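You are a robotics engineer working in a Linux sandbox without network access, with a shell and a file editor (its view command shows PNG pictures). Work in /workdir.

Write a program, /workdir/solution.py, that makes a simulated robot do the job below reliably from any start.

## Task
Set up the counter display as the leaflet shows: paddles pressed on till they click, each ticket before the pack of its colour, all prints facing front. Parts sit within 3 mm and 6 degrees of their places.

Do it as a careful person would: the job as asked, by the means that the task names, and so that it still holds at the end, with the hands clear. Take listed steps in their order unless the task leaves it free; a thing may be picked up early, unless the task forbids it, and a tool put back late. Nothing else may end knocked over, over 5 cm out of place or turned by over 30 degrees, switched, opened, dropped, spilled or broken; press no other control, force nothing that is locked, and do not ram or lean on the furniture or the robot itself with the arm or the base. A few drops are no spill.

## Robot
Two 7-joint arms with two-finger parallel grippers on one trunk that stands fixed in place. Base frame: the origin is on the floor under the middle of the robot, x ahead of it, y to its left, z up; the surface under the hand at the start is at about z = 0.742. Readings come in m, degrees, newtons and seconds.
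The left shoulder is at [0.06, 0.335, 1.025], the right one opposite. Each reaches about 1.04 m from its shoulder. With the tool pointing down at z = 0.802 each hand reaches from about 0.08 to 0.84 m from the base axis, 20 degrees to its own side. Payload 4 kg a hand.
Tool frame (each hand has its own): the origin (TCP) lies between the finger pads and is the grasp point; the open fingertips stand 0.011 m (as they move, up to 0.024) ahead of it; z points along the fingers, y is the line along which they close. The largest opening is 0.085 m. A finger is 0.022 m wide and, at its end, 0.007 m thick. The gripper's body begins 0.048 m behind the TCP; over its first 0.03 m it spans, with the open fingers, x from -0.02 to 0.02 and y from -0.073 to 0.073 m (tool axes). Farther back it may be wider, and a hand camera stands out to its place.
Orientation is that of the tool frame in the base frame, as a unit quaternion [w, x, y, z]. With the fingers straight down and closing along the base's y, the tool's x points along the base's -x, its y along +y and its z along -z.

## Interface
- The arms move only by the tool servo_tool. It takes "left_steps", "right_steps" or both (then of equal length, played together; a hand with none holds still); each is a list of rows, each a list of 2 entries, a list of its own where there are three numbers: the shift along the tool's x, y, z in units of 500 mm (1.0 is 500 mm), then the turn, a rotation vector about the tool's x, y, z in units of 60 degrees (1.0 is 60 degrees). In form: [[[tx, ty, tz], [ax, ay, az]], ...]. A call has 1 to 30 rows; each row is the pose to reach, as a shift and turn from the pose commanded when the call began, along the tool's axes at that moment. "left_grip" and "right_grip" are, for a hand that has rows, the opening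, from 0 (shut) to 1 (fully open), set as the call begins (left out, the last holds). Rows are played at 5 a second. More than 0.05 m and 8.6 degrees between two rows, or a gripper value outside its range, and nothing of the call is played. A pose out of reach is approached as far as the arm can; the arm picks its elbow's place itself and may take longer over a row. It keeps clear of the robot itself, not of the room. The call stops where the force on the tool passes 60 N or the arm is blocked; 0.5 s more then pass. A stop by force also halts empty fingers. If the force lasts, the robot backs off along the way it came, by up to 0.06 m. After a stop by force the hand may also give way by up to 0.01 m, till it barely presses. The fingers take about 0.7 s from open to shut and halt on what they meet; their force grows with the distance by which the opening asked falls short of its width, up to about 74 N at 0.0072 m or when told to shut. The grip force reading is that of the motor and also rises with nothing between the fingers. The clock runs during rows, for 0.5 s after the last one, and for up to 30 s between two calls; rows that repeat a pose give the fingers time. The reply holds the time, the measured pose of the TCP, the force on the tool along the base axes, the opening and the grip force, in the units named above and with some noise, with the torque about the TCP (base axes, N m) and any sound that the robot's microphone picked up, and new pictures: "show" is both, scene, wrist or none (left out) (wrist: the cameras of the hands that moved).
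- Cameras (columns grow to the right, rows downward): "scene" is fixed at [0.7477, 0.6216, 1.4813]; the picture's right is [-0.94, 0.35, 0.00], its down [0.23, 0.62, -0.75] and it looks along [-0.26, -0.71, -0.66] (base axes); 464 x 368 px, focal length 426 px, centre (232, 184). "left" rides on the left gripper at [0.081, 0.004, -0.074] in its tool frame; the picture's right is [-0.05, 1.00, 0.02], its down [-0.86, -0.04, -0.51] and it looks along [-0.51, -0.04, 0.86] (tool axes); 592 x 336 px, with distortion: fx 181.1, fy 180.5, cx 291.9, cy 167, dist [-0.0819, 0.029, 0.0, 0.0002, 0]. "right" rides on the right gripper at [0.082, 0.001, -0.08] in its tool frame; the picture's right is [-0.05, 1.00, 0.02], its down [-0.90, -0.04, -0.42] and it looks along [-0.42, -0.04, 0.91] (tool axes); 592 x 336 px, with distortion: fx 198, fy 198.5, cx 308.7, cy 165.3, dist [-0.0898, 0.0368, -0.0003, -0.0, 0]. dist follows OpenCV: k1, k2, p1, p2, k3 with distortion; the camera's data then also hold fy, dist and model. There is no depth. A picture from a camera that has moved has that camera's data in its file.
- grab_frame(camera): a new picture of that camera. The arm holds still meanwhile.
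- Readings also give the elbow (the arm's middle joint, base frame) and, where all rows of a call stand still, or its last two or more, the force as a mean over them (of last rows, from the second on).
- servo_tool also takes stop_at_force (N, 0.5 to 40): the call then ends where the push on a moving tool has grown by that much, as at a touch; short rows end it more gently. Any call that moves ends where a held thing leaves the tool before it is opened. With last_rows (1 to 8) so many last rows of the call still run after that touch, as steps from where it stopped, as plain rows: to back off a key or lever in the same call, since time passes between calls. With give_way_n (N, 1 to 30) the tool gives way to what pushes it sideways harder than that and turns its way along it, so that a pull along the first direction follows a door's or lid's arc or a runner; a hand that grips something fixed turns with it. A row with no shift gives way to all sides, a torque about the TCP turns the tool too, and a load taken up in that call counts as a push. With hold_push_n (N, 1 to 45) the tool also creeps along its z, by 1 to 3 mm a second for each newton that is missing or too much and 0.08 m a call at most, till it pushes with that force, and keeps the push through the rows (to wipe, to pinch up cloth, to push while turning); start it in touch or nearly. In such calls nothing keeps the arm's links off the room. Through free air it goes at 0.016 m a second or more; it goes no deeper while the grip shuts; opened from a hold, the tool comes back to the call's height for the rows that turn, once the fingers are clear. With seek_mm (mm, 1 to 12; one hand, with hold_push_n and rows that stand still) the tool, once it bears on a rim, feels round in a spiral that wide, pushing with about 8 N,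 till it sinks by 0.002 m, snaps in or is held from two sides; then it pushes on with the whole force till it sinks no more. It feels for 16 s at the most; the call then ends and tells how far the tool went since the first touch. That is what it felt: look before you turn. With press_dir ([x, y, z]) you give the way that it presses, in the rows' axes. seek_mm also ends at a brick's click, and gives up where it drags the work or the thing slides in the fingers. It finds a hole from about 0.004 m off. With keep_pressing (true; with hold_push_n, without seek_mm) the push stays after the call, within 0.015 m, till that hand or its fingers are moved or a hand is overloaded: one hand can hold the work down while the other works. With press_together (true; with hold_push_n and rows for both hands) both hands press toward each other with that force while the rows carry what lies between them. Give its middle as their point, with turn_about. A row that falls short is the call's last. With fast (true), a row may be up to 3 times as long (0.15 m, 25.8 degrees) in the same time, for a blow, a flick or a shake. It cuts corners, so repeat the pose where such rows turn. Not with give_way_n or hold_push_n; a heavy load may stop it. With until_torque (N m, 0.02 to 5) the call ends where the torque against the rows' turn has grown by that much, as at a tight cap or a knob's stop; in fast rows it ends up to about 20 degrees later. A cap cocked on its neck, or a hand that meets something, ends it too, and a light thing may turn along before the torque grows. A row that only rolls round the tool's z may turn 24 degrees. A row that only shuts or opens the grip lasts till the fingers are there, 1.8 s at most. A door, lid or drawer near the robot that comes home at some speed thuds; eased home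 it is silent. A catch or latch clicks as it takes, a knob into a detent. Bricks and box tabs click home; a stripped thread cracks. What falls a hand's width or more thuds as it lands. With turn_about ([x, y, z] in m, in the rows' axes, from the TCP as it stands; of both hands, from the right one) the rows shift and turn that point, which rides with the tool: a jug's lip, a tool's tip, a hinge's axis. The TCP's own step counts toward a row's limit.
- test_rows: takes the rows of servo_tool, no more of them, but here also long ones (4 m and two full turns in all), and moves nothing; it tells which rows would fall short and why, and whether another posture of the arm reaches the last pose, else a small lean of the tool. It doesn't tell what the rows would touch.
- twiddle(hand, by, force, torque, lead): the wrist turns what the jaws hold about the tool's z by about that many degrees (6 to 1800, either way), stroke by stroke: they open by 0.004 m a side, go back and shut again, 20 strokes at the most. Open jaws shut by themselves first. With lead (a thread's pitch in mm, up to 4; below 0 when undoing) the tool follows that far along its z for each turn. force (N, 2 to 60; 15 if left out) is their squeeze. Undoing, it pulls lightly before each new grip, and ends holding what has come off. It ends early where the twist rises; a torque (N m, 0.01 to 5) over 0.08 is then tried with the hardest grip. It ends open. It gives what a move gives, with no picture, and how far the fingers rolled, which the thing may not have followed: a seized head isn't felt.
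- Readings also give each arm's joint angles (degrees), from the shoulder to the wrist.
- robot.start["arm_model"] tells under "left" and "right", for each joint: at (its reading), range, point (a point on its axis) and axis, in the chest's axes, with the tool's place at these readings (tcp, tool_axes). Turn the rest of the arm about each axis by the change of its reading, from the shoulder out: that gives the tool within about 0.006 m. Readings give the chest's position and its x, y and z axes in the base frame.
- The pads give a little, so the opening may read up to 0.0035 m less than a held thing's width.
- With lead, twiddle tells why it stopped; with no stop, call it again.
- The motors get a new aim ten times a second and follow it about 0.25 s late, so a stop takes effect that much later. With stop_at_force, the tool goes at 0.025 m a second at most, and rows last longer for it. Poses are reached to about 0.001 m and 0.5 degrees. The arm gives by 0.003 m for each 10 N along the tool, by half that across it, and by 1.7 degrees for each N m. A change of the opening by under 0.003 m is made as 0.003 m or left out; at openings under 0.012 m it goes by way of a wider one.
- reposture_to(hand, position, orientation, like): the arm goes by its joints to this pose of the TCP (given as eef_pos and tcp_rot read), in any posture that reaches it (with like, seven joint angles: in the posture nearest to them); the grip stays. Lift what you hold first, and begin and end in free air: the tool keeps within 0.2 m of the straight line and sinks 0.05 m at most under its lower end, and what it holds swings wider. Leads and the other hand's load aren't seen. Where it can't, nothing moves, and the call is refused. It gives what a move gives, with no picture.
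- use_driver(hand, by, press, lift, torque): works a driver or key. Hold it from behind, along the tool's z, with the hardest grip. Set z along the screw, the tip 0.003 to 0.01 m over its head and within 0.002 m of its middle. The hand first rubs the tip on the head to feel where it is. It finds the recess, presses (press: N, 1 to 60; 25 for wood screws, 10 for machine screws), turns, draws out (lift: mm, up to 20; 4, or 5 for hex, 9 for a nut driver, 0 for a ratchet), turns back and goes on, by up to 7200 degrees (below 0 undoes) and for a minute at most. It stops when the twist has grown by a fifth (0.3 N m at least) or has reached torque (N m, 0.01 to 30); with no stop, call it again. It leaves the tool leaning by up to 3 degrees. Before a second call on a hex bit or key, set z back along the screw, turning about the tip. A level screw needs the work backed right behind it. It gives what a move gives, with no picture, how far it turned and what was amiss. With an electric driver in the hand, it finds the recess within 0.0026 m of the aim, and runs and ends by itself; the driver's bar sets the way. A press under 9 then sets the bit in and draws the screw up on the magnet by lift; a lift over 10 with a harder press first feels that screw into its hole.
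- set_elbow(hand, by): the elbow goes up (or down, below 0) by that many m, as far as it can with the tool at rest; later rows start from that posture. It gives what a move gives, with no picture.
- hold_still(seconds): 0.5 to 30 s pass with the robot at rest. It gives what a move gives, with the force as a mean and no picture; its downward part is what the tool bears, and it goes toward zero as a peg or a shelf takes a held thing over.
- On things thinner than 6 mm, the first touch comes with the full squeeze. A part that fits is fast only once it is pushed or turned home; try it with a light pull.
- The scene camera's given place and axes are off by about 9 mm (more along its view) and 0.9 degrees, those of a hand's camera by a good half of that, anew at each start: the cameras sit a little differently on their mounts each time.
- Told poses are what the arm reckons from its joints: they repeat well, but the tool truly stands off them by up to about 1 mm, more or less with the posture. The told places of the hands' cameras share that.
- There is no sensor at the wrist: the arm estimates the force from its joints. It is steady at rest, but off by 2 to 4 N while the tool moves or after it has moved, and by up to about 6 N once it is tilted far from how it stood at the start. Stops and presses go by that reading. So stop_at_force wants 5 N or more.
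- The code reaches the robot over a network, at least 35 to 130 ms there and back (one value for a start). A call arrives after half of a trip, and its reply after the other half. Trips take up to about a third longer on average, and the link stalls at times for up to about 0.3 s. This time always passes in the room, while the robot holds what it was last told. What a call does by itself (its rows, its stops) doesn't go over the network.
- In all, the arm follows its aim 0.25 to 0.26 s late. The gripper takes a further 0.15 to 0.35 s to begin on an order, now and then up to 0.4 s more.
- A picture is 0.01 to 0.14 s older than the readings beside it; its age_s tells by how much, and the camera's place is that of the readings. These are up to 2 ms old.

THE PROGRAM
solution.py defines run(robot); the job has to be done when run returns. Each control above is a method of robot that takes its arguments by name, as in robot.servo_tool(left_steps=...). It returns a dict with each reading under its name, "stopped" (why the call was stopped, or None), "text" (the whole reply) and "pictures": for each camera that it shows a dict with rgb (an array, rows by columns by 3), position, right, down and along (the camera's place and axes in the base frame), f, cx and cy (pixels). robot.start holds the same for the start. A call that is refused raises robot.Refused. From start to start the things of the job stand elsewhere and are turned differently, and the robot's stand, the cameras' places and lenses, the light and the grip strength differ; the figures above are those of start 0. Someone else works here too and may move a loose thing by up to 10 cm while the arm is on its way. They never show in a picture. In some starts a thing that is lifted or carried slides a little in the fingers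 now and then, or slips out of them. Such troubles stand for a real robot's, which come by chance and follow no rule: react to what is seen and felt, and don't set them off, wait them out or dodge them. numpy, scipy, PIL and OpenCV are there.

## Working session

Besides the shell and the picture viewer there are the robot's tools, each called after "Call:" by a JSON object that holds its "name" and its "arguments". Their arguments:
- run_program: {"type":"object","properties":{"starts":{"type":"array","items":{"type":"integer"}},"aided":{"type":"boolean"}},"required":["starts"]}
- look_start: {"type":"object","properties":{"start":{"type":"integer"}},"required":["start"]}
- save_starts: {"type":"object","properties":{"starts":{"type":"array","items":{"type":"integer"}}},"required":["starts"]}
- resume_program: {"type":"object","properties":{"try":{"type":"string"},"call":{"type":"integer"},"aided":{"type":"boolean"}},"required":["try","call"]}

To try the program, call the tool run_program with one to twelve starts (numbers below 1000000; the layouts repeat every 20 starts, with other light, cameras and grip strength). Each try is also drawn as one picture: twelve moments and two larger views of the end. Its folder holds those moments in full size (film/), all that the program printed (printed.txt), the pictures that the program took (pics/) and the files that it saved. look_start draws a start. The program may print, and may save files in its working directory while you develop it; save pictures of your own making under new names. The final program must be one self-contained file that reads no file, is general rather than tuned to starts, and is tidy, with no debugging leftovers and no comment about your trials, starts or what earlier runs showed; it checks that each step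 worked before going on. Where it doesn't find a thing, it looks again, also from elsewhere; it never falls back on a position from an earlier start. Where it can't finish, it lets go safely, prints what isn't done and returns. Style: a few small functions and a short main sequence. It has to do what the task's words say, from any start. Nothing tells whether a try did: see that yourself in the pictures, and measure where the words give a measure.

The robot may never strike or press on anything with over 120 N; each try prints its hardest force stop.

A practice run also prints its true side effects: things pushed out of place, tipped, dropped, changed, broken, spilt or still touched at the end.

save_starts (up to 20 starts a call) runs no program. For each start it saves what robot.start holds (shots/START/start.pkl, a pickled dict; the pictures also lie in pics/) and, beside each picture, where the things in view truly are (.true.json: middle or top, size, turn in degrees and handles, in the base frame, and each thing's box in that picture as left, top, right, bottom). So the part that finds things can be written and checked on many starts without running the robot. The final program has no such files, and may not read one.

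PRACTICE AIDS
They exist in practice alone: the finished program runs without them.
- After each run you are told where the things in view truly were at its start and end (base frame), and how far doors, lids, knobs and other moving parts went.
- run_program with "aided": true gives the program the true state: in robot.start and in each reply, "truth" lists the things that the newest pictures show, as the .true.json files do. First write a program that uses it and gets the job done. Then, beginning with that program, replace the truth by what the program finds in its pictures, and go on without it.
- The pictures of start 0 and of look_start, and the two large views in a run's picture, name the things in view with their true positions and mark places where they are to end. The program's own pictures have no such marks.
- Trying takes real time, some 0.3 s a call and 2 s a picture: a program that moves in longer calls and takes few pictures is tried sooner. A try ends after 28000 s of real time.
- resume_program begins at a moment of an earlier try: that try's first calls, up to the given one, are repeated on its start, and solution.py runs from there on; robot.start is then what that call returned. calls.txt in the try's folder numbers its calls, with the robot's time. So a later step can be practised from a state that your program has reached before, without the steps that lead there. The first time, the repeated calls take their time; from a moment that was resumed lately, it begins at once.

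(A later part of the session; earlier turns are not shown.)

Call:
{"name": "run_program", "arguments": {"starts": [140,141,142,143,144,146,148,151,152,155,156,157]}}

```text
start 140: the program ran to its end; ended at 1328 s after 699 calls; force stops 0; side effects: none; picture: runs/023_start140/film.png
truly, at the start (base frame, m): divider middle [0.589, 0.237, 0.776], turned 65.0 degrees; divider middle [0.59, 0.207, 0.776], turned 68.0 degrees; divider middle [0.575, 0.17, 0.776], turned 68.0 degrees; divider middle [0.56, 0.132, 0.776], turned 68.0 degrees; cell pack middle [0.514, -0.48, 0.789], turned 143.0 degrees; orange ticket middle [0.364, -0.496, 0.771], turned 75.0 degrees; tea light pack middle [0.504, -0.375, 0.787], turned 48.0 degrees; green ticket middle [0.456, -0.351, 0.771], turned 85.0 degrees; night bulb pack middle [0.45, -0.546, 0.79], turned -176.0 degrees; blue ticket middle [0.407, -0.398, 0.771], turned 64.0 degrees; front fence middle [0.7, 0.098, 0.767], turned 68.0 degrees; header sign middle [0.592, -0.496, 0.827], turned -113.0 degrees; paddle middle [0.503, 0.09, 0.773], turned -92.0 degrees; paddle middle [0.547, 0.082, 0.773], turned -12.0 degrees; paddle middle [0.617, 0.046, 0.773], turned -53.0 degrees; divider board middle [0.612, 0.133, 0.751], turned -112.0 degrees
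truly, at the end (base frame, m): divider middle [0.581, -0.109, 0.78], turned -110.0 degrees; divider middle [0.601, -0.052, 0.78], turned -110.0 degrees; divider middle [0.549, -0.195, 0.78], turned -110.0 degrees; divider middle [0.528, -0.252, 0.78], turned -110.0 degrees; cell pack middle [0.554, -0.066, 0.793], turned -110.0 degrees; orange ticket middle [0.505, -0.049, 0.774], turned -110.0 degrees; tea light pack middle [0.536, -0.142, 0.791], turned -110.0 degrees; green ticket middle [0.478, -0.12, 0.774], turned -110.0 degrees; night bulb pack middle [0.514, -0.215, 0.794], turned -110.0 degrees; blue ticket middle [0.452, -0.193, 0.774], turned -110.0 degrees; front fence middle [0.502, -0.129, 0.771], turned -110.0 degrees; header sign middle [0.639, -0.179, 0.831], turned -110.0 degrees; paddle middle [0.55, -0.228, 0.777], turned -110.0 degrees; paddle middle [0.57, -0.154, 0.777], turned -110.0 degrees; paddle middle [0.578, -0.076, 0.777], turned -110.0 degrees; goods board middle [0.501, -0.458, 0.759], turned -113.0 degrees
Setback: the blue ticket is not in the hand
The display is set up.

start 141: the program ran to its end; ended at 1359 s after 664 calls; force stops 0; side effects: none; picture: runs/023_start141/film.png
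truly, at the start (base frame, m): divider middle [0.507, 0.211, 0.776], turned 106.0 degrees; divider middle [0.518, 0.192, 0.776], turned 108.0 degrees; divider middle [0.523, 0.144, 0.776], turned 107.0 degrees; divider middle [0.541, 0.118, 0.776], turned 108.0 degrees; cell pack middle [0.545, -0.488, 0.788], turned 109.0 degrees; orange ticket middle [0.437, -0.411, 0.77], turned 106.0 degrees; tea light pack middle [0.545, -0.398, 0.786], turned -85.0 degrees; green ticket middle [0.491, -0.564, 0.77], turned 105.0 degrees; night bulb pack middle [0.579, -0.568, 0.789], turned 34.0 degrees; blue ticket middle [0.447, -0.481, 0.77], turned 109.0 degrees; front fence middle [0.668, 0.178, 0.766], turned 108.0 degrees; header sign middle [0.657, -0.455, 0.825], turned -79.0 degrees; paddle middle [0.52, 0.053, 0.773], turned -46.0 degrees; paddle middle [0.544, 0.024, 0.764], turned -35.0 degrees; paddle middle [0.624, 0.07, 0.773], turned -75.0 degrees; goods board middle [0.563, -0.473, 0.759], turned -79.0 degrees
truly, at the end (base frame, m): divider middle [0.58, -0.12, 0.779], turned -76.0 degrees; divider middle [0.566, -0.063, 0.779], turned -76.0 degrees; divider middle [0.616, -0.264, 0.779], turned -76.0 degrees; divider middle [0.602, -0.207, 0.779], turned -76.0 degrees; cell pack middle [0.536, -0.101, 0.791], turned -77.0 degrees; orange ticket middle [0.487, -0.113, 0.774], turned -76.0 degrees; tea light pack middle [0.562, -0.17, 0.79], turned -77.0 degrees; green ticket middle [0.504, -0.185, 0.774], turned -76.0 degrees; night bulb pack middle [0.584, -0.241, 0.793], turned -76.0 degrees; blue ticket middle [0.522, -0.257, 0.774], turned -76.0 degrees; front fence middle [0.527, -0.179, 0.77], turned -76.0 degrees; header sign middle [0.663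, -0.146, 0.829], turned -76.0 degrees; paddle middle [0.596, -0.162, 0.777], turned -76.0 degrees; paddle middle [0.56, -0.095, 0.777], turned -75.0 degrees; goods board middle [0.563, -0.473, 0.759], turned -79.0 degrees
Setback: the paddle is not where it was
The display is set up.

start 142: the program ran to its end; ended at 1302 s after 656 calls; force stops 0; side effects: none; picture: runs/023_start142/film.png
truly, at the start (base frame, m): divider middle [0.605, 0.341, 0.769], turned 75.0 degrees; divider middle [0.616, 0.31, 0.769], turned 76.0 degrees; divider middle [0.606, 0.271, 0.769], turned 76.0 degrees; divider middle [0.596, 0.232, 0.769], turned 76.0 degrees; cell pack middle [0.55, -0.388, 0.781], turned -113.0 degrees; orange ticket middle [0.529, -0.275, 0.763], turned -123.0 degrees; tea light pack middle [0.61, -0.286, 0.779], turned -53.0 degrees; green ticket middle [0.478, -0.402, 0.763], turned -124.0 degrees; night bulb pack middle [0.515, -0.454, 0.783], turned -90.0 degrees; blue ticket middle [0.467, -0.355, 0.763], turned 78.0 degrees; front fence middle [0.741, 0.216, 0.759], turned 76.0 degrees; header sign middle [0.679, -0.435, 0.82], turned -127.0 degrees; paddle middle [0.55, 0.16, 0.756], turned -109.0 degrees; paddle middle [0.598, 0.172, 0.756], turned -56.0 degrees; paddle middle [0.659, 0.173, 0.766], turned 73.0 degrees; goods board middle [0.58, -0.382, 0.751], turned -114.0 degrees
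truly, at the end (base frame, m): divider middle [0.641, -0.018, 0.772], turned -109.0 degrees; divider middle [0.66, 0.041, 0.772], turned -109.0 degrees; divider middle [0.591, -0.164, 0.772], turned -109.0 degrees; divider middle [0.611, -0.106, 0.772], turned -109.0 degrees; cell pack middle [0.612, 0.025, 0.785], turned -110.0 degrees; orange ticket middle [0.562, 0.042, 0.767], turned -109.0 degrees; tea light pack middle [0.596, -0.051, 0.783], turned -109.0 degrees; green ticket middle [0.537, -0.032, 0.767], turned -109.0 degrees; night bulb pack middle [0.577, -0.127, 0.786], turned -109.0 degrees; blue ticket middle [0.513, -0.106, 0.767], turned -109.0 degrees; front fence middle [0.561, -0.041, 0.763], turned 71.0 degrees; header sign middle [0.701, -0.087, 0.824], turned -109.0 degrees; goods board middle [0.58, -0.382, 0.751], turned -114.0 degrees
The display is set up.

start 143: the program ran to its end; ended at 1215 s after 630 calls; force stops 0; side effects: none; picture: runs/023_start143/film.png
truly, at the start (base frame, m): divider middle [0.64, 0.354, 0.77], turned 75.0 degrees; divider middle [0.628, 0.302, 0.77], turned 80.0 degrees; divider middle [0.616, 0.245, 0.77], turned 75.0 degrees; divider middle [0.613, 0.213, 0.77], turned 79.0 degrees; cell pack middle [0.563, -0.386, 0.782], turned -55.0 degrees; orange ticket middle [0.49, -0.295, 0.765], turned 86.0 degrees; tea light pack middle [0.564, -0.297, 0.781], turned -130.0 degrees; green ticket middle [0.477, -0.44, 0.765], turned 72.0 degrees; night bulb pack middle [0.56, -0.481, 0.784], turned 2.0 degrees; blue ticket middle [0.486, -0.365, 0.765], turned -103.0 degrees; front fence middle [0.756, 0.219, 0.761], turned 80.0 degrees; header sign middle [0.676, -0.411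, 0.82], turned -103.0 degrees; paddle middle [0.552, 0.179, 0.758], turned -80.0 degrees; paddle middle [0.621, 0.138, 0.767], turned -26.0 degrees; paddle middle [0.678, 0.172, 0.767], turned -63.0 degrees; display base middle [0.655, -0.066, 0.755], turned -117.0 degrees
truly, at the end (base frame, m): divider middle [0.639, -0.109, 0.774], turned -117.0 degrees; divider middle [0.611, -0.162, 0.774], turned -117.0 degrees; divider middle [0.679, -0.028, 0.774], turned -117.0 degrees; divider middle [0.707, 0.026, 0.774], turned -117.0 degrees; cell pack middle [0.658, 0.016, 0.786], turned -118.0 degrees; orange ticket middle [0.612, 0.04, 0.768], turned -118.0 degrees; tea light pack middle [0.633, -0.055, 0.784], turned -117.0 degrees; green ticket middle [0.579, -0.026, 0.768], turned -117.0 degrees; night bulb pack middle [0.601, -0.123, 0.788], turned -118.0 degrees; blue ticket middle [0.544, -0.094, 0.768], turned -118.0 degrees; front fence middle [0.6, -0.038, 0.765], turned 63.0 degrees; header sign middle [0.728, -0.104, 0.824], turned -117.0 degrees; paddle middle [0.664, -0.07, 0.771], turned -117.0 degrees; goods board middle [0.582, -0.388, 0.753], turned -104.0 degrees
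The display is set up.

start 144: the program ran to its end; ended at 1284 s after 639 calls; force stops 0; side effects: none; picture: runs/023_start144/film.png
truly, at the start (base frame, m): divider middle [0.492, 0.452, 0.768], turned 96.0 degrees; divider middle [0.488, 0.387, 0.768], turned 95.0 degrees; divider middle [0.517, 0.344, 0.768], turned 95.0 degrees; divider middle [0.502, 0.318, 0.768], turned 95.0 degrees; cell pack middle [0.672, -0.265, 0.781], turned -106.0 degrees; orange ticket middle [0.546, -0.217, 0.762], turned 95.0 degrees; tea light pack middle [0.633, -0.197, 0.779], turned -168.0 degrees; green ticket middle [0.551, -0.288, 0.762], turned 85.0 degrees; night bulb pack middle [0.672, -0.337, 0.783], turned 19.0 degrees; blue ticket middle [0.586, -0.348, 0.762], turned 87.0 degrees; front fence middle [0.66, 0.34, 0.759], turned 93.0 degrees; header sign middle [0.769, -0.252, 0.82], turned -84.0 degrees; paddle middle [0.458, 0.234, 0.765], turned -106.0 degrees; paddle middle [0.539, 0.243, 0.765], turned -154.0 degrees; paddle middle [0.598, 0.23, 0.756], turned -85.0 degrees; divider board middle [0.549, 0.343, 0.742], turned -85.0 degrees
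truly, at the end (base frame, m): divider middle [0.644, -0.064, 0.772], turned -77.0 degrees; divider middle [0.629, -0.003, 0.772], turned -77.0 degrees; divider middle [0.608, 0.088, 0.772], turned -77.0 degrees; divider middle [0.594, 0.15, 0.772], turned -77.0 degrees; cell pack middle [0.562, 0.11, 0.785], turned -77.0 degrees; orange ticket middle [0.509, 0.098, 0.766], turned -78.0 degrees; tea light pack middle [0.589, 0.036, 0.783], turned -77.0 degrees; green ticket middle [0.527, 0.021, 0.766], turned -77.0 degrees; night bulb pack middle [0.61, -0.039, 0.786], turned -76.0 degrees; blue ticket middle [0.545, -0.055, 0.766], turned -77.0 degrees; front fence middle [0.552, 0.027, 0.762], turned -77.0 degrees; header sign middle [0.697, 0.061, 0.824], turned -77.0 degrees; paddle middle [0.587, 0.116, 0.769], turned -77.0 degrees; paddle middle [0.649, -0.03, 0.769], turned -78.0 degrees; paddle middle [0.624, 0.044, 0.769], turned -77.0 degrees; divider board middle [0.549, 0.343, 0.742], turned -85.0 degrees
The display is set up.

start 146: the program ran to its end; ended at 1364 s after 725 calls; force stops 0; side effects: none; picture: runs/023_start146/film.png
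truly, at the start (base frame, m): divider middle [0.493, 0.464, 0.767], turned 84.0 degrees; divider middle [0.489, 0.425, 0.767], turned -97.0 degrees; divider middle [0.484, 0.386, 0.767], turned -97.0 degrees; divider middle [0.479, 0.346, 0.767], turned 83.0 degrees; cell pack middle [0.622, -0.231, 0.779], turned -112.0 degrees; orange ticket middle [0.521, -0.175, 0.761], turned 97.0 degrees; tea light pack middle [0.602, -0.17, 0.777], turned 40.0 degrees; green ticket middle [0.534, -0.263, 0.761], turned 78.0 degrees; night bulb pack middle [0.629, -0.338, 0.78], turned 29.0 degrees; blue ticket middle [0.548, -0.343, 0.761], turned 96.0 degrees; front fence middle [0.622, 0.349, 0.757], turned 83.0 degrees; header sign middle [0.74, -0.228, 0.817], turned -84.0 degrees; paddle middle [0.422, 0.27, 0.764], turned 146.0 degrees; paddle middle [0.468, 0.267, 0.754], turned -110.0 degrees; paddle middle [0.544, 0.292, 0.764], turned -99.0 degrees; divider board middle [0.528, 0.36, 0.741], turned -97.0 degrees
truly, at the end (base frame, m): divider middle [0.601, -0.048, 0.77], turned -79.0 degrees; divider middle [0.59, 0.011, 0.77], turned -79.0 degrees; divider middle [0.574, 0.1, 0.77], turned -79.0 degrees; divider middle [0.562, 0.159, 0.77], turned -79.0 degrees; cell pack middle [0.53, 0.122, 0.783], turned -80.0 degrees; orange ticket middle [0.478, 0.113, 0.765], turned -80.0 degrees; tea light pack middle [0.553, 0.051, 0.781], turned -79.0 degrees; green ticket middle [0.492, 0.039, 0.765], turned -79.0 degrees; night bulb pack middle [0.569, -0.023, 0.784], turned -79.0 degrees; blue ticket middle [0.506, -0.035, 0.765], turned -79.0 degrees; front fence middle [0.517, 0.044, 0.761], turned -79.0 degrees; header sign middle [0.658, 0.07, 0.82],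 turned -79.0 degrees; divider board middle [0.53, 0.36, 0.741], turned -97.0 degrees
Setback: the divider is not in the hand
Setback: the fence is not in the hand
Setback: there is no room to grasp the fence
The display is set up.

start 148: the program ran to its end; ended at 1399 s after 736 calls; force stops 0; side effects: none; picture: runs/023_start148/film.png
truly, at the start (base frame, m): divider middle [0.5, 0.199, 0.785], turned 88.0 degrees; divider middle [0.499, 0.157, 0.785], turned 88.0 degrees; divider middle [0.505, 0.101, 0.785], turned 92.0 degrees; divider middle [0.496, 0.073, 0.785], turned 88.0 degrees; cell pack middle [0.498, -0.533, 0.798], turned 146.0 degrees; orange ticket middle [0.39, -0.448, 0.779], turned -84.0 degrees; tea light pack middle [0.476, -0.454, 0.796], turned -7.0 degrees; green ticket middle [0.399, -0.607, 0.779], turned 98.0 degrees; night bulb pack middle [0.527, -0.603, 0.8], turned -148.0 degrees; blue ticket middle [0.398, -0.505, 0.779], turned 96.0 degrees; front fence middle [0.647, 0.089, 0.775], turned 88.0 degrees; header sign middle [0.617, -0.51, 0.838], turned -84.0 degrees; paddle middle [0.445, 0.031, 0.782], turned 90.0 degrees; paddle middle [0.502, 0.024, 0.782], turned 85.0 degrees; paddle middle [0.579, 0.014, 0.782], turned 87.0 degrees; divider board middle [0.547, 0.093, 0.758], turned -92.0 degrees
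truly, at the end (base frame, m): divider middle [0.538, -0.262, 0.789], turned -85.0 degrees; divider middle [0.543, -0.325, 0.789], turned -85.0 degrees; divider middle [0.529, -0.166, 0.789], turned -85.0 degrees; divider middle [0.524, -0.103, 0.789], turned -85.0 degrees; cell pack middle [0.484, -0.138, 0.802], turned -85.0 degrees; orange ticket middle [0.43, -0.144, 0.783], turned -85.0 degrees; tea light pack middle [0.503, -0.216, 0.8], turned -84.0 degrees; green ticket middle [0.438, -0.223, 0.783], turned -85.0 degrees; night bulb pack middle [0.514, -0.296, 0.804], turned -85.0 degrees; blue ticket middle [0.444, -0.302, 0.783], turned -85.0 degrees; front fence middle [0.463, -0.22, 0.779], turned 95.0 degrees; header sign middle [0.613, -0.207, 0.842], turned -85.0 degrees; goods board middle [0.513, -0.52, 0.767], turned -84.0 degrees
Setback: the paddle is not in the hand
Setback: the paddle is not in the hand
Setback: the paddle is not in the hand
The display is set up.

start 151: the program ran to its end; ended at 1378 s after 740 calls; force stops 0; side effects: none; picture: runs/023_start151/film.png
truly, at the start (base frame, m): divider middle [0.53, 0.285, 0.772], turned 84.0 degrees; divider middle [0.527, 0.253, 0.772], turned 82.0 degrees; divider middle [0.523, 0.195, 0.772], turned 84.0 degrees; divider middle [0.519, 0.156, 0.772], turned 84.0 degrees; cell pack middle [0.57, -0.478, 0.784], turned -35.0 degrees; orange ticket middle [0.479, -0.379, 0.766], turned 99.0 degrees; tea light pack middle [0.557, -0.38, 0.782], turned -62.0 degrees; green ticket middle [0.465, -0.468, 0.766], turned 96.0 degrees; night bulb pack middle [0.544, -0.538, 0.785], turned 116.0 degrees; blue ticket middle [0.486, -0.524, 0.766], turned -97.0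 degrees; front fence middle [0.659, 0.16, 0.763], turned 84.0 degrees; header sign middle [0.656, -0.448, 0.821], turned -84.0 degrees; paddle middle [0.481, 0.103, 0.769], turned -167.0 degrees; paddle middle [0.526, 0.091, 0.769], turned 84.0 degrees; paddle middle [0.567, 0.093, 0.76], turned -29.0 degrees; divider board middle [0.567, 0.17, 0.747], turned -96.0 degrees
truly, at the end (base frame, m): divider middle [0.659, -0.075, 0.776], turned -145.0 degrees; divider middle [0.61, -0.109, 0.776], turned -145.0 degrees; divider middle [0.537, -0.159, 0.776], turned -145.0 degrees; divider middle [0.489, -0.193, 0.776], turned -145.0 degrees; cell pack middle [0.612, -0.059, 0.788], turned -145.0 degrees; orange ticket middle [0.583, -0.018, 0.77], turned -145.0 degrees; tea light pack middle [0.557, -0.109, 0.786], turned -146.0 degrees; green ticket middle [0.499, -0.329, 0.748], turned 129.0 degrees; night bulb pack middle [0.499, -0.155, 0.789], turned -145.0 degrees; blue ticket middle [0.46, -0.501, 0.757], turned -85.0 degrees; front fence middle [0.537, -0.081, 0.766], turned -145.0 degrees; header sign middle [0.652, -0.431, 0.821], turned -86.0 degrees; paddle middle [0.52, -0.187, 0.773], turned -145.0 degrees; paddle middle [0.576, -0.138, 0.773], turned -145.0 degrees; paddle middle [0.627, -0.081, 0.773], turned -145.0 degrees; goods board middle [0.555, -0.439, 0.755], turned -86.0 degrees
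Setback: the green ticket is not in the hand
Setback: the fingers did not get hold of the green ticket
Setback: the fingers did not get hold of the green ticket
Setback: the fingers did not get hold of the green ticket
Setback: the fingers did not get hold of the green ticket
Setback: the fingers did not get hold of the green ticket
Not done: green ticket, blue ticket, sign

start 152: the program ran to its end; ended at 1492 s after 759 calls; force stops 0; side effects: none; picture: runs/023_start152/film.png
truly, at the start (base frame, m): divider middle [0.463, 0.45, 0.774], turned -83.0 degrees; divider middle [0.477, 0.412, 0.774], turned 104.0 degrees; divider middle [0.488, 0.369, 0.774], turned -85.0 degrees; divider middle [0.486, 0.333, 0.774], turned -80.0 degrees; cell pack middle [0.594, -0.257, 0.786], turned 157.0 degrees; orange ticket middle [0.534, -0.15, 0.768], turned 79.0 degrees; tea light pack middle [0.595, -0.176, 0.785], turned -119.0 degrees; green ticket middle [0.499, -0.326, 0.768], turned 92.0 degrees; night bulb pack middle [0.619, -0.343, 0.788], turned 32.0 degrees; blue ticket middle [0.505, -0.258, 0.768], turned 91.0 degrees; front fence middle [0.626, 0.387, 0.764], turned 98.0 degrees; header sign middle [0.716, -0.252, 0.825], turned -94.0 degrees; paddle middle [0.444, 0.258, 0.771], turned 116.0 degrees; paddle middle [0.498, 0.302, 0.771], turned 112.0 degrees; paddle middle [0.574, 0.285, 0.771], turned -151.0 degrees; divider board middle [0.531, 0.374, 0.748], turned -82.0 degrees
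truly, at the end (base frame, m): divider middle [0.577, -0.042, 0.778], turned -96.0 degrees; divider middle [0.583, 0.019, 0.778], turned -96.0 degrees; divider middle [0.592, 0.11, 0.778], turned -96.0 degrees; divider middle [0.597, 0.171, 0.778], turned -96.0 degrees; cell pack middle [0.555, 0.145, 0.79], turned -95.0 degrees; orange ticket middle [0.503, 0.15, 0.772], turned -95.0 degrees; tea light pack middle [0.557, 0.068, 0.788], turned -96.0 degrees; green ticket middle [0.496, 0.074, 0.772], turned -95.0 degrees; night bulb pack middle [0.555, -0.009, 0.792], turned -96.0 degrees; blue ticket middle [0.489, -0.003, 0.772], turned -95.0 degrees; front fence middle [0.52, 0.071, 0.768], turned -95.0 degrees; header sign middle [0.666, 0.057, 0.828], turned -95.0 degrees; divider board middle [0.532, 0.374, 0.748], turned -82.0 degrees
Setback: the blue ticket is not in the hand
Setback: the blue ticket does not sit in its place
Setback: the blue ticket is not in the hand
The display is set up.

start 155: the program ran to its end; ended at 1181 s after 609 calls; force stops 0; side effects: none; picture: runs/023_start155/film.png
truly, at the start (base frame, m): divider middle [0.519, 0.277, 0.765], turned 116.0 degrees; divider middle [0.534, 0.238, 0.765], turned 110.0 degrees; divider middle [0.543, 0.214, 0.765], turned 112.0 degrees; divider middle [0.557, 0.161, 0.765], turned 107.0 degrees; cell pack middle [0.66, -0.392, 0.777], turned 180.0 degrees; orange ticket middle [0.589, -0.515, 0.759], turned 114.0 degrees; tea light pack middle [0.64, -0.332, 0.775], turned -22.0 degrees; green ticket middle [0.545, -0.394, 0.759], turned 109.0 degrees; night bulb pack middle [0.684, -0.508, 0.779], turned -15.0 degrees; blue ticket middle [0.563, -0.451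, 0.759], turned 101.0 degrees; front fence middle [0.685, 0.248, 0.755], turned 112.0 degrees; header sign middle [0.763, -0.363, 0.816], turned -66.0 degrees; paddle middle [0.523, 0.1, 0.762], turned -153.0 degrees; paddle middle [0.574, 0.111, 0.762], turned -149.0 degrees; paddle middle [0.65, 0.138, 0.752], turned 95.0 degrees; divider board middle [0.595, 0.213, 0.739], turned -68.0 degrees
truly, at the end (base frame, m): divider middle [0.643, -0.132, 0.769], turned -62.0 degrees; divider middle [0.572, 0.004, 0.769], turned -62.0 degrees; divider middle [0.6, -0.05, 0.769], turned -62.0 degrees; divider middle [0.67, -0.188, 0.769], turned -62.0 degrees; cell pack middle [0.55, -0.041, 0.781], turned -63.0 degrees; orange ticket middle [0.503, -0.066, 0.763], turned -63.0 degrees; tea light pack middle [0.595, -0.105, 0.779], turned -63.0 degrees; green ticket middle [0.539, -0.134, 0.763], turned -63.0 degrees; night bulb pack middle [0.634, -0.173, 0.783], turned -62.0 degrees; blue ticket middle [0.574, -0.203, 0.763], turned -63.0 degrees; front fence middle [0.561, -0.123, 0.759], turned -63.0 degrees; header sign middle [0.692, -0.055, 0.82], turned -63.0 degrees; paddle middle [0.573, -0.03, 0.766], turned -63.0 degrees; paddle middle [0.626, -0.089, 0.766], turned -63.0 degrees; paddle middle [0.668, -0.154, 0.766], turned -63.0 degrees; goods board middle [0.672, -0.403, 0.747], turned -66.0 degrees
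The display is set up.

start 156: the program ran to its end; ended at 1248 s after 629 calls; force stops 0; side effects: none; picture: runs/023_start156/film.png
truly, at the start (base frame, m): divider middle [0.374, 0.374, 0.781], turned 103.0 degrees; divider middle [0.379, 0.321, 0.781], turned 104.0 degrees; divider middle [0.381, 0.294, 0.781], turned 101.0 degrees; divider middle [0.398, 0.241, 0.781], turned 104.0 degrees; cell pack middle [0.582, -0.3, 0.794], turned -15.0 degrees; orange ticket middle [0.52, -0.401, 0.775], turned 83.0 degrees; tea light pack middle [0.561, -0.219, 0.792], turned -3.0 degrees; green ticket middle [0.467, -0.249, 0.775], turned 98.0 degrees; night bulb pack middle [0.609, -0.414, 0.796], turned -48.0 degrees; blue ticket middle [0.51, -0.336, 0.775], turned 103.0 degrees; front fence middle [0.517, 0.296, 0.771], turned 103.0 degrees; header sign middle [0.695, -0.304, 0.833], turned -82.0 degrees; paddle middle [0.376, 0.148, 0.778], turned 107.0 degrees; paddle middle [0.438, 0.183, 0.778], turned 102.0 degrees; paddle middle [0.474, 0.21, 0.769], turned -176.0 degrees; divider board middle [0.441, 0.273, 0.755], turned -76.0 degrees
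truly, at the end (base frame, m): divider middle [0.527, -0.057, 0.785], turned -73.0 degrees; divider middle [0.501, 0.033, 0.785], turned -74.0 degrees; divider middle [0.482, 0.093, 0.785], turned -74.0 degrees; divider middle [0.545, -0.118, 0.785], turned -74.0 degrees; cell pack middle [0.453, 0.052, 0.798], turned -73.0 degrees; orange ticket middle [0.401, 0.036, 0.779], turned -73.0 degrees; tea light pack middle [0.485, -0.021, 0.796], turned -74.0 degrees; green ticket middle [0.423, -0.039, 0.779], turned -73.0 degrees; night bulb pack middle [0.511, -0.095, 0.799], turned -74.0 degrees; blue ticket middle [0.445, -0.114, 0.779], turned -73.0 degrees; front fence middle [0.448, -0.032, 0.775], turned -74.0 degrees; header sign middle [0.592, 0.011, 0.837], turned -74.0 degrees; goods board middle [0.595, -0.318, 0.764], turned -82.0 degrees
The display is set up.

start 157: the program ran to its end; ended at 1382 s after 685 calls; force stops 0; side effects: none; picture: runs/023_start157/film.png
truly, at the start (base frame, m): divider middle [0.492, 0.411, 0.784], turned 92.0 degrees; divider middle [0.494, 0.384, 0.784], turned 88.0 degrees; divider middle [0.49, 0.359, 0.784], turned 83.0 degrees; divider middle [0.492, 0.304, 0.784], turned 88.0 degrees; cell pack middle [0.569, -0.307, 0.796], turned 172.0 degrees; orange ticket middle [0.468, -0.298, 0.778], turned -81.0 degrees; tea light pack middle [0.568, -0.219, 0.794], turned 180.0 degrees; green ticket middle [0.483, -0.357, 0.778], turned 80.0 degrees; night bulb pack middle [0.575, -0.367, 0.798], turned -62.0 degrees; blue ticket middle [0.468, -0.236, 0.778], turned -67.0 degrees; front fence middle [0.636, 0.32, 0.774], turned 88.0 degrees; header sign middle [0.685, -0.268, 0.834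], turned -83.0 degrees; paddle middle [0.46, 0.235, 0.771], turned 177.0 degrees; paddle middle [0.504, 0.259, 0.781], turned 65.0 degrees; paddle middle [0.569, 0.266, 0.781], turned -103.0 degrees; divider board middle [0.54, 0.323, 0.758], turned -92.0 degrees
truly, at the end (base frame, m): divider middle [0.582, -0.032, 0.788], turned -81.0 degrees; divider middle [0.567, 0.058, 0.788], turned -81.0 degrees; divider middle [0.557, 0.118, 0.788], turned -81.0 degrees; divider middle [0.591, -0.093, 0.788], turned -81.0 degrees; cell pack middle [0.523, 0.082, 0.8], turned -80.0 degrees; orange ticket middle [0.471, 0.074, 0.782], turned -81.0 degrees; tea light pack middle [0.544, 0.008, 0.798], turned -80.0 degrees; green ticket middle [0.483, -0.002, 0.782], turned -81.0 degrees; night bulb pack middle [0.559, -0.067, 0.801], turned -79.0 degrees; blue ticket middle [0.496, -0.077, 0.782], turned -81.0 degrees; front fence middle [0.508, 0.002, 0.778], turned -81.0 degrees; header sign middle [0.652, 0.025, 0.838], turned -81.0 degrees; divider board middle [0.541, 0.318, 0.758], turned -92.0 degrees
Setback: the paddle is not in the hand
The display is set up.
```

```bash
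cd /workdir && grep -c CRASH runs/023*/log.txt; cat lg.sh; grep -n "green\|Setback\|SETBACK" runs/023_start151/log.txt | tail -60 | cut -c1-220
```

```text
runs/023_start140/log.txt:0
runs/023_start141/log.txt:0
runs/023_start142/log.txt:0
runs/023_start143/log.txt:0
runs/023_start144/log.txt:0
runs/023_start146/log.txt:0
runs/023_start148/log.txt:0
runs/023_start151/log.txt:0
runs/023_start152/log.txt:0
runs/023_start155/log.txt:0
runs/023_start156/log.txt:0
runs/023_start157/log.txt:0
#!/bin/sh
# lg.sh RUN from to [grep]
awk -v a=$2 -v b=$3 '$1>=a && $1<=b' /workdir/runs/$1/log.txt | grep -E "${4:-.}" | sed -E 's/ \[(-?[0-9]+ ){6}-?[0-9]+\]//; s/the force on the tool changed by as much as was asked.*//' | cut -c1-${W:-190}
73:82 leaflet 0.93 {'orange': 105, 'green': 316, 'blue': 251}
74:82 order ['orange', 'green', 'blue']
94:82 standing green pack 1.15 at [557.5 -380.3 782.3] 118
96:82 found green pack 1.15 sure True at [557.5 -380.3 782.3] -62
107:82 standing green ticket 0.56 at [465. -468.1 766.6] 96
108:82 lying green ticket 0.53 at [465.2 -468. 767.4] 96
110:82 found green ticket 0.56 sure True at [465. -468.1 766.6] 96
566:417 ==== PLAN green pack 1.9 | r ('y', (0, 0, 64), 0, 0) [-0. 0. 77.4] [57.1 57.1]
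693:501 ==== PLAN green ticket 3.5 | r ('y', (0, 0, 35), 0, 0) [-0. 0. 55.3] [23. 23.]
709:517 SLIP green ticket gap 0.0 thud
710:517 TROUBLE the green ticket is not in the hand
729:536 standing green ticket 0.00 False
730:536 lying green ticket 1.09 at [499.3 -341.2 746.5] -51
732:536 found green ticket 1.09 sure False at [499.3 -341.2 746.5] -51
747:550 ==== PLAN green ticket 10.2 | r ('x', (0, 0, 16), 90, 180) [0. 20.8 14.8] [62.6] | l ('y', (0, 0, 35), 0, 0) [-0. 0. 55.3] [23.]
758:560 TROUBLE the fingers did not get hold of the green ticket
776:578 confirm green ticket False 0.87 at [496.5 -337.4 746.4] -51
798:593 ==== PLAN green ticket 10.2 | r ('x', (0, 0, 16), 90, 0) [0. 20.8 14.8] [62.6] | l ('y', (0, 0, 35), 0, 180) [-0. 0. 55.3] [23.]
809:603 TROUBLE the fingers did not get hold of the green ticket
829:623 confirm green ticket False 0.85 at [496.2 -336.9 746.3] -51
846:638 ==== PLAN green ticket 11.2 | r ('x', (0, 0, 16), 90, 180) [0. 20.8 14.8] [62.6] | l ('y', (0, 0, 35), 0, 0) [-0. 0. 55.3] [23.]
857:648 TROUBLE the fingers did not get hold of the green ticket
875:666 confirm green ticket False 0.72 at [496.3 -335.6 746.2] -51
892:681 ==== PLAN green ticket 11.2 | r ('x', (0, 0, 16), 90, 0) [0. 20.8 14.8] [62.6] | l ('y', (0, 0, 35), 0, 180) [-0. 0. 55.3] [23.]
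903:691 TROUBLE the fingers did not get hold of the green ticket
923:711 confirm green ticket False 0.78 at [495.7 -333.8 746.2] -51
940:726 ==== PLAN green ticket 17.3 | r ('z', (0, 0, 22), -180, 0) [0. 21.1 20.4] [60.8] | l ('x', (0, 0, 16), -15, 180) [-0. -7.1 41.2] [62.6]
951:736 TROUBLE the fingers did not get hold of the green ticket
```

View /workdir/runs/023_start151/film.png

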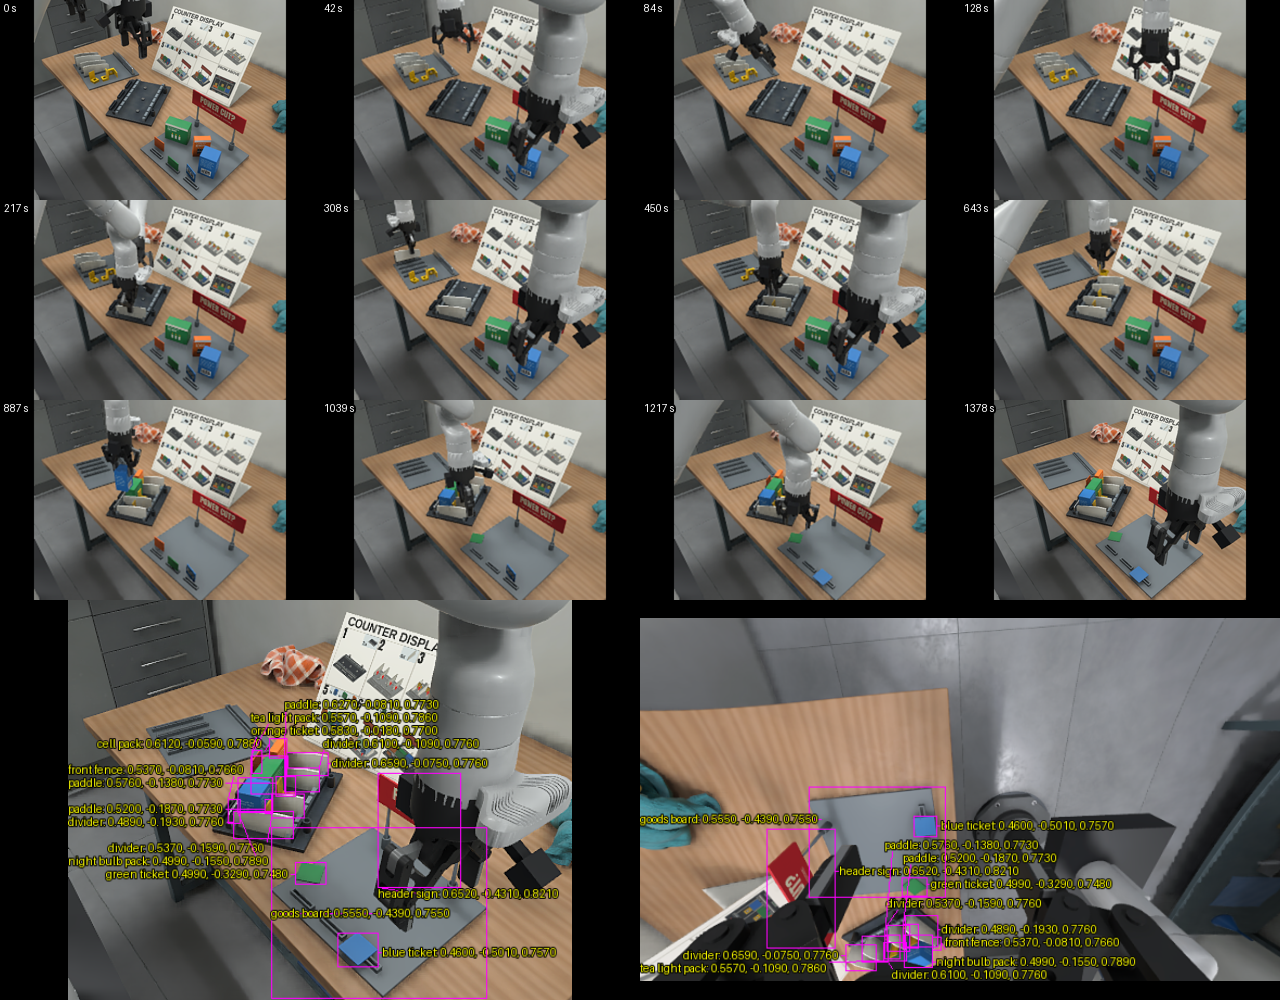

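```bash
cd /workdir && W=200 ./lg.sh 023_start151 501 604
```

```text
501 base 0.61 2.5
501 BASE MOVED [0.2 2. 0. ] 0.19704611103921357
501 register r 0.66 [0.3 -0.5 -0.7] [0.1 0. -0.1]
501 register l 0.65 [0.1 -0.9 0.9] [-0. 0. -0.]
501 VERIFY 0.89 1.00 [-0.7 -0.7 2.7] [-1.2 0.1 -0.3] at [583.8 -19.2 769.6] -145
501 prints [53.3 0. ]
501 ==== PLAN green ticket 3.5 | r ('y', (0, 0, 35), 0, 0) [-0. 0. 55.3] [23. 23.]
502 l 3 t 970.6 [548.7 89.3 880.1] e [-0.1 -0.3 -0.1] 0.0 F [0.1 0.5 -1.1] gap 85.0 0.1
503 l 14 t 973.9 [430.6 641.1 1019. ] e [0.6 1.1 -1. ] 0.2 F [-0.3 -0.5 0.1] gap 85.0 0.0
504 l 2 t 974.9 [429.3 639.5 1020. ] e [-0.7 -0.5 0. ] 0.0 F [-0.6 -0.1 -1. ] gap 85.0 0.0
505 r 2 t 975.9 [581.8 -20.1 878.4] e [0.4 0.2 -0.7] 0.0 F [2.2 0.8 0.1] gap 8.1 0.1
506 r 2 t 976.8 [581.8 -20. 879.5] e [0.4 0.3 0.4] 0.0 F [1.3 0.4 -0.5] gap 8.1 0.1
507 r 1 t 978.2 [581.3 -20.4 879.1] e [-0.5 -0.4 -0.4] 0.0 F [0.1 -0.3 0.5] gap 22.7 0.2
508 r 15 t 982.0 [464.4 -469. 879.4] e [0.2 -0.8 0.7] 0.0 F [0.9 1.3 1.1] gap 22.7 0.0
509 r 3 t 983.1 [464.1 -468.4 856.7] e [-0.1 -0.2 0.2] 0.2 F [1. 1.2 -0.2] gap 22.7 0.2
510 pregrasp 0.67 [0. 0.2 0. ] [-0.1 -0. 0.1] at [464.8 -468.1 766.6] 96
511 r 2 t 984.2 [464.5 -467.8 840.8] e [0.5 0.4 -0.7] 0.2 F [1. 0.8 1.3] gap 22.7 0.0
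512 r 9 t 986.6 [464.8 -467.8 802.1] e [0.4 0.4 0.6] 0.4 F [1.2 -0.1 0.5] gap 22.7 0.1
513 r 1 t 988.0 [464.8 -467.8 802.1] e [0. 0. 0.] 0.0 F [1.2 0. 0.5] gap 2.7 76.0
514 r 11 t 990.7 [464.7 -468.4 831.5] e [-0.1 -0.6 -0.6] 0.2 F [2. 0.4 0.7] gap 2.7 77.0
515 r 5 t 992.4 [464.7 -468.9 904.4] e [0. -0.5 0.8] 0.1 F [0.8 0.3 0.6] gap 2.7 76.8
516 r 15 t 994.3 [488.6 -298.9 903.8] e [-34.3 -237.4 0.2] 69.7 F [1.3 -1.4 0.7] gap 0.0 66.3 heard: thud | stopped in row 8 (right hand): the held thing left the tool; the commanded pose is now the m
517 SLIP green ticket gap 0.0 thud
517 TROUBLE the green ticket is not in the hand
518 r 5 t 998.0 [488.8 -299. 978.6] e [-0.1 0.2 0. ] 0.0 F [1. 0.2 0.3] gap 0.0 65.8
519 r 2 t 998.9 [488.8 -299. 978.2] e [-0.1 0.2 -0.4] 0.0 F [1. 0.2 0.3] gap 0.0 65.9
520 r 1 t 1000.5 [488.8 -299. 978.2] e [0. 0. 0.] 0.0 F [1. 0.2 0.3] gap 84.8 0.0
521 r 20 t 1005.1 [466.9 -306.2 988.9] e [-0. -0.2 1. ] 0.2 F [1.8 1.4 0.3] gap 84.8 0.0
522 r 7 t 1007.3 [459.4 -308.2 990.2] e [0.1 0.2 -1.1] 0.4 F [-0.5 0.4 0.6] gap 84.8 0.1
523 r 2 t 1008.3 [459.4 -308. 991.9] e [0.1 0.4 0.6] 0.1 F [0.6 -0.7 0. ] gap 84.8 0.1
525 r 9 t 1010.8 [454. -240.1 982.4] e [-0.2 -0.3 -0.3] 0.5 F [0.6 0.1 -0.2] gap 84.8 0.0
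526 r 2 t 1011.7 [453.8 -239.9 983.1] e [-0.4 -0.1 0.4] 0.4 F [0.3 -0.8 0.8] gap 84.8 0.0
528 r 9 t 1014.2 [532.8 -245.9 982.9] e [-0. 0.3 0.2] 0.2 F [0.3 0.3 1.1] gap 84.8 0.0
529 r 2 t 1015.2 [533.7 -246.7 982.6] e [0.9 -0.5 -0.1] 0.4 F [-0.5 1.1 0.9] gap 84.8 0.1
531 r 9 t 1017.6 [553.6 -322. 982.1] e [-0.1 0.4 -0.6] 0.3 F [-1. 0.8 0.6] gap 84.8 0.0
532 r 2 t 1018.6 [553.7 -322. 983.1] e [0. 0.4 0.4] 0.2 F [0.2 1.2 1.6] gap 84.8 0.1
534 r 9 t 1021.1 [488.4 -367.7 983.1] e [-0.9 0.3 0.4] 0.3 F [1.5 1.4 -0.6] gap 84.8 0.0
535 r 2 t 1022.0 [489.5 -368.9 982.6] e [0.2 -0.9 -0.1] 0.1 F [1.2 1.3 0.3] gap 84.8 0.0
536 base 0.75 0.6
536 confirm divider True 0.74 at [489.9 -193.9 776.8] -55
536 confirm divider True 0.79 at [537.6 -159.5 777.3] -55
536 confirm blue pack True 0.72 at [499.4 -154.8 788.9] -145
536 standing green ticket 0.00 False
536 lying green ticket 1.09 at [499.3 -341.2 746.5] -51
536 prints [-309.9 -305.9 -306.6 0. -309.3 0. 0. 0. ]
536 found green ticket 1.09 sure False at [499.3 -341.2 746.5] -51
537 r 6 t 1030.5 [454.1 -396.5 870.1] e [-0.5 -0.6 -0. ] 0.6 F [0.1 0.6 -0.2] gap 84.8 0.0
538 r 2 t 1031.4 [455.5 -395.7 870.5] e [0.9 0.2 0.4] 0.3 F [0.9 0.2 -0.2] gap 84.8 0.2
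539 prints [0. 0. 0. -54.3 0. -53.4 -51.9 -51.7]
540 r 5 t 1033.1 [444.3 -354.8 873. ] e [0.1 -0.2 -0.3] 0.1 F [0.9 0.5 0.6] gap 84.8 0.1
541 r 2 t 1034.1 [444.5 -354.7 873.1] e [0.3 -0.1 -0.2] 0.2 F [1. 0.4 0.6] gap 84.8 0.0
542 prints [0. 0. 0. -112. 0. -110.4 -109. -108.2]
543 r 20 t 1038.9 [487.3 -299. 869.9] e [-0.1 -0.4 0. ] 0.5 F [0. -0.4 0.6] gap 84.8 0.1
544 r 12 t 1041.9 [512.7 -264.6 867.8] e [-0.4 0.4 -0.1] 0.5 F [-0.4 0.7 0.9] gap 84.8 0.1
545 r 2 t 1042.9 [512.9 -264.9 868.3] e [-0.2 0.1 0.4] 0.4 F [-0.3 1.3 0.7] gap 84.8 0.1
546 prints [0. 0. 0. -155.3 0. -154.3 -152.3 -152. ]
547 r 20 t 1047.8 [489.9 -398. 868.7] e [0.8 -0.5 0.7] 0.4 F [-0.5 0.9 0. ] gap 84.8 0.0
548 r 3 t 1049.2 [486.5 -417.5 867.5] e [0.9 -0.1 -0.4] 0.1 F [0.4 2. 0.1] gap 84.8 0.1
549 r 2 t 1050.1 [485. -417. 868.] e [-0.6 0.4 0.1] 0.3 F [2.2 0.4 -0.2] gap 84.8 0.1
550 prints [0. 0. 0. -208.6 0. -207.1 -204.6 -204.7]
550 ==== PLAN green ticket 10.2 | r ('x', (0, 0, 16), 90, 180) [0. 20.8 14.8] [62.6] | l ('y', (0, 0, 35), 0, 0) [-0. 0. 55.3] [23.]
551 r 1 t 1059.6 [485.1 -417. 867.9] e [0.1 0. -0.1] 0.0 F [2.2 0.4 -0.2] gap 62.9 0.0
552 r 2 t 1060.6 [484.9 -416.9 875. ] e [-0.2 0.1 -0. ] 0.0 F [0.7 0.6 -1.2] gap 62.9 0.0
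553 r 19 t 1064.9 [504.7 -343. 874.9] e [0.2 -0.7 -0.2] 0.5 F [0.6 -0.1 0.2] gap 62.9 0.0
554 r 4 t 1066.3 [504. -341.3 822.1] e [-0.5 1. -0.3] 0.2 F [0.9 0.3 1.4] gap 62.9 0.1
555 pregrasp 0.76 [-1. 0.4 0. ] [-0.1 -0. 0. ] at [498.7 -340.5 747. ] -51
556 r 2 t 1067.5 [503.9 -340.9 808. ] e [0.1 -0.2 0.1] 0.3 F [0.4 0. 2.1] gap 62.9 0.0
557 r 10 t 1070.0 [503.9 -338.7 768.1] e [0.6 -0.4 0.1] 0.2 F [0.9 0.5 1.6] gap 62.9 0.1
558 r 1 t 1071.6 [504.5 -338.5 770.4] e [0.6 0.2 2.3] 0.1 F [0.3 0. 4.1] gap 38.1 0.3
559 r 1 t 1073.3 [504.4 -338.5 770.5] e [-0.1 0. 0.1] 0.1 F [0.2 0.3 0.5] gap 62.9 0.2
560 r 4 t 1074.7 [504.5 -342.1 822.7] e [-0.7 -0.3 -2.7] 0.0 F [0.1 -0.1 0.1] gap 62.9 0.0
560 TROUBLE the fingers did not get hold of the green ticket
561 r 4 t 1076.1 [504.3 -341.8 876.2] e [-0.2 0.3 1.1] 0.0 F [0.2 -0.1 1.1] gap 62.9 0.1
562 r 2 t 1077.1 [504.7 -341.7 874.5] e [0.2 0.4 -0.6] 0.0 F [0.6 0.1 1.1] gap 62.9 0.0
563 r 1 t 1078.2 [504.6 -341.7 874.5] e [-0.1 0. 0. ] 0.0 F [0.6 0.1 1.1] gap 85.0 0.1
564 r 18 t 1082.5 [449.6 -354.1 987.8] e [-1. -0.3 0. ] 0.3 F [1.6 1.2 -0.4] gap 85.0 0.1
565 r 2 t 1083.4 [450.9 -354.1 987.6] e [0.3 -0.3 -0.2] 0.3 F [0.3 0.4 1.1] gap 85.0 0.0
567 r 9 t 1086.0 [465. -281.5 982.1] e [0.4 0.3 -0.6] 0.3 F [0.5 -0.7 -0.5] gap 85.0 0.0
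568 r 2 t 1087.0 [464. -282.1 983.5] e [-0.6 -0.3 0.8] 0.3 F [0.8 0.9 1. ] gap 85.0 0.0
570 r 9 t 1089.5 [543.4 -288.7 982.1] e [0.1 -0.5 -0.6] 0.5 F [0.4 0.1 0.9] gap 85.0 0.0
571 r 2 t 1090.4 [543.5 -287.5 983.1] e [0.2 0.7 0.4] 0.2 F [-0.5 0.9 1.4] gap 85.0 0.1
573 r 9 t 1092.9 [564.6 -364.3 982.2] e [0.5 0.1 -0.5] 0.3 F [0.6 0.5 1.6] gap 85.0 0.1
574 r 2 t 1093.9 [564.3 -364.5 983.7] e [0.2 -0.1 1. ] 0.3 F [0.9 1.6 -0.1] gap 85.0 0.2
576 r 9 t 1096.4 [499.2 -409.6 982.7] e [-0.5 0.4 -0. ] 0.3 F [1.6 0.2 -0.3] gap 85.0 0.1
577 r 2 t 1097.3 [500.3 -410.6 982.8] e [0.6 -0.6 0.1] 0.2 F [0.2 1. 0.1] gap 85.0 0.1
578 base 0.72 0.7
578 confirm divider True 0.74 at [489.8 -194.2 776.6] -55
578 confirm divider True 0.80 at [537.9 -159.4 777.2] -55
578 confirm blue pack True 0.79 at [499.5 -155.1 788.8] -145
578 confirm green ticket False 0.87 at [496.5 -337.4 746.4] -51
578 confirm blue ticket False 0.22 at [485. -525.7 766.5] -94
578 confirm sign False 0.62 at [656.3 -448.1 821.4] -84
578 standing blue ticket 0.00 False
578 lying blue ticket 1.11 at [465.6 -518.6 757.5] 96
578 prints [0. 0. 0. -224.4 0. -225.9 -206.9 -204.8]
578 found blue ticket 1.11 sure False at [465.6 -518.6 757.5] 96
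579 r 6 t 1104.5 [451.3 -392.3 869.3] e [-0.5 -0.3 -0.8] 0.5 F [0.8 0.2 -1. ] gap 85.0 0.0
580 r 2 t 1105.4 [452.6 -392.2 870.2] e [0.8 -0.2 0.1] 0.2 F [-0.5 1. 0.1] gap 85.0 0.0
581 prints [0. 0. 0. -55.3 0. -54.2 -52.5 -52.4]
582 r 20 t 1110.2 [446.8 -372.1 871.9] e [-0.3 -0.1 0.2] 0.3 F [0.1 0.3 -0.8] gap 85.0 0.0
583 r 20 t 1115.1 [442. -352. 873.5] e [0.3 -0.3 0.4] 0.5 F [0.3 -0.1 -0.3] gap 85.0 0.1
584 r 1 t 1115.8 [441.8 -349.8 873.5] e [0.4 0.9 0.3] 0.6 F [0.2 -0.3 0.2] gap 85.0 0.1
585 r 2 t 1116.8 [440.9 -350.7 872.6] e [-0.5 0. -0.6] 0.1 F [1.5 -0.1 0.1] gap 85.0 0.1
586 prints [0. 0. 0. -113.2 0. -111.5 -109.8 -109.1]
587 r 14 t 1120.4 [509.4 -261.8 867.6] e [-0.9 -0.6 -0.3] 0.3 F [1. -0.1 0.8] gap 85.0 0.1
588 r 2 t 1121.3 [510.9 -260.8 868.2] e [0.6 0.4 0.3] 0.3 F [1.7 -0.1 1.5] gap 85.0 0.2
589 prints [0. 0. 0. -156.2 0. -155. -152.4 -152.1]
590 r 20 t 1126.2 [487.2 -394.1 869.5] e [0.7 -0.4 1.5] 0.2 F [1.5 0.3 1.6] gap 85.0 0.3
591 r 3 t 1127.3 [482.6 -413.3 867. ] e [-0.2 0.3 -0.9] 0.3 F [-0.7 0.6 -0.2] gap 85.0 0.0
592 r 2 t 1128.3 [482.4 -413.5 868.1] e [-0.4 0.1 0.2] 0.4 F [1.4 0.2 0.8] gap 85.0 0.0
593 prints [0. 0. 0. -210.3 0. -208.7 -205.2 -205.3]
593 ==== PLAN green ticket 10.2 | r ('x', (0, 0, 16), 90, 0) [0. 20.8 14.8] [62.6] | l ('y', (0, 0, 35), 0, 180) [-0. 0. 55.3] [23.]
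594 r 1 t 1136.3 [482.9 -413.7 868.3] e [0.5 -0.2 0.2] 0.0 F [1.1 -0.4 0. ] gap 63.2 0.1
595 r 2 t 1137.3 [483.1 -413.5 875.4] e [0.2 0.2 0.4] 0.0 F [0.9 -1.3 -0.4] gap 63.2 0.1
596 r 5 t 1138.9 [501.4 -339.3 874.5] e [0.3 -0.2 -0.7] 0.3 F [0.6 0.8 1.2] gap 63.2 0.1
597 r 4 t 1140.2 [500.2 -339. 822. ] e [-0.9 0.1 -0.3] 0.2 F [-0.2 0.3 1.6] gap 63.2 0.2
598 pregrasp 0.73 [-0.5 1.2 -0.1] [-0. 0. 0.1] at [496.3 -337.1 747.7] -51
599 r 2 t 1141.4 [501.7 -337.8 808.8] e [0.9 -0.1 0.2] 0.2 F [1.1 -0.1 -0.1] gap 63.2 0.0
600 r 10 t 1143.9 [499.9 -335.1 769. ] e [-0.8 -0.1 0.3] 0.2 F [0.9 0.4 2.7] gap 63.2 0.0
601 r 1 t 1145.1 [500.5 -335. 770.4] e [0.6 0.1 1.4] 0.2 F [1.8 -0.4 2.9] gap 38.3 0.5
602 r 1 t 1146.3 [500.7 -335.2 769.2] e [0.2 -0.2 -1.2] 0.5 F [1.5 1.5 0.4] gap 63.2 0.1
603 r 4 t 1147.6 [500.4 -338.2 823.4] e [-0.5 0.9 -0.7] 0.2 F [-0.3 0.8 0.5] gap 63.2 0.0
603 TROUBLE the fingers did not get hold of the green ticket
604 r 4 t 1149.0 [500.3 -339. 876.5] e [-0.1 -0.8 1.2] 0.2 F [1.1 0.4 0.3] gap 63.2 0.0
```

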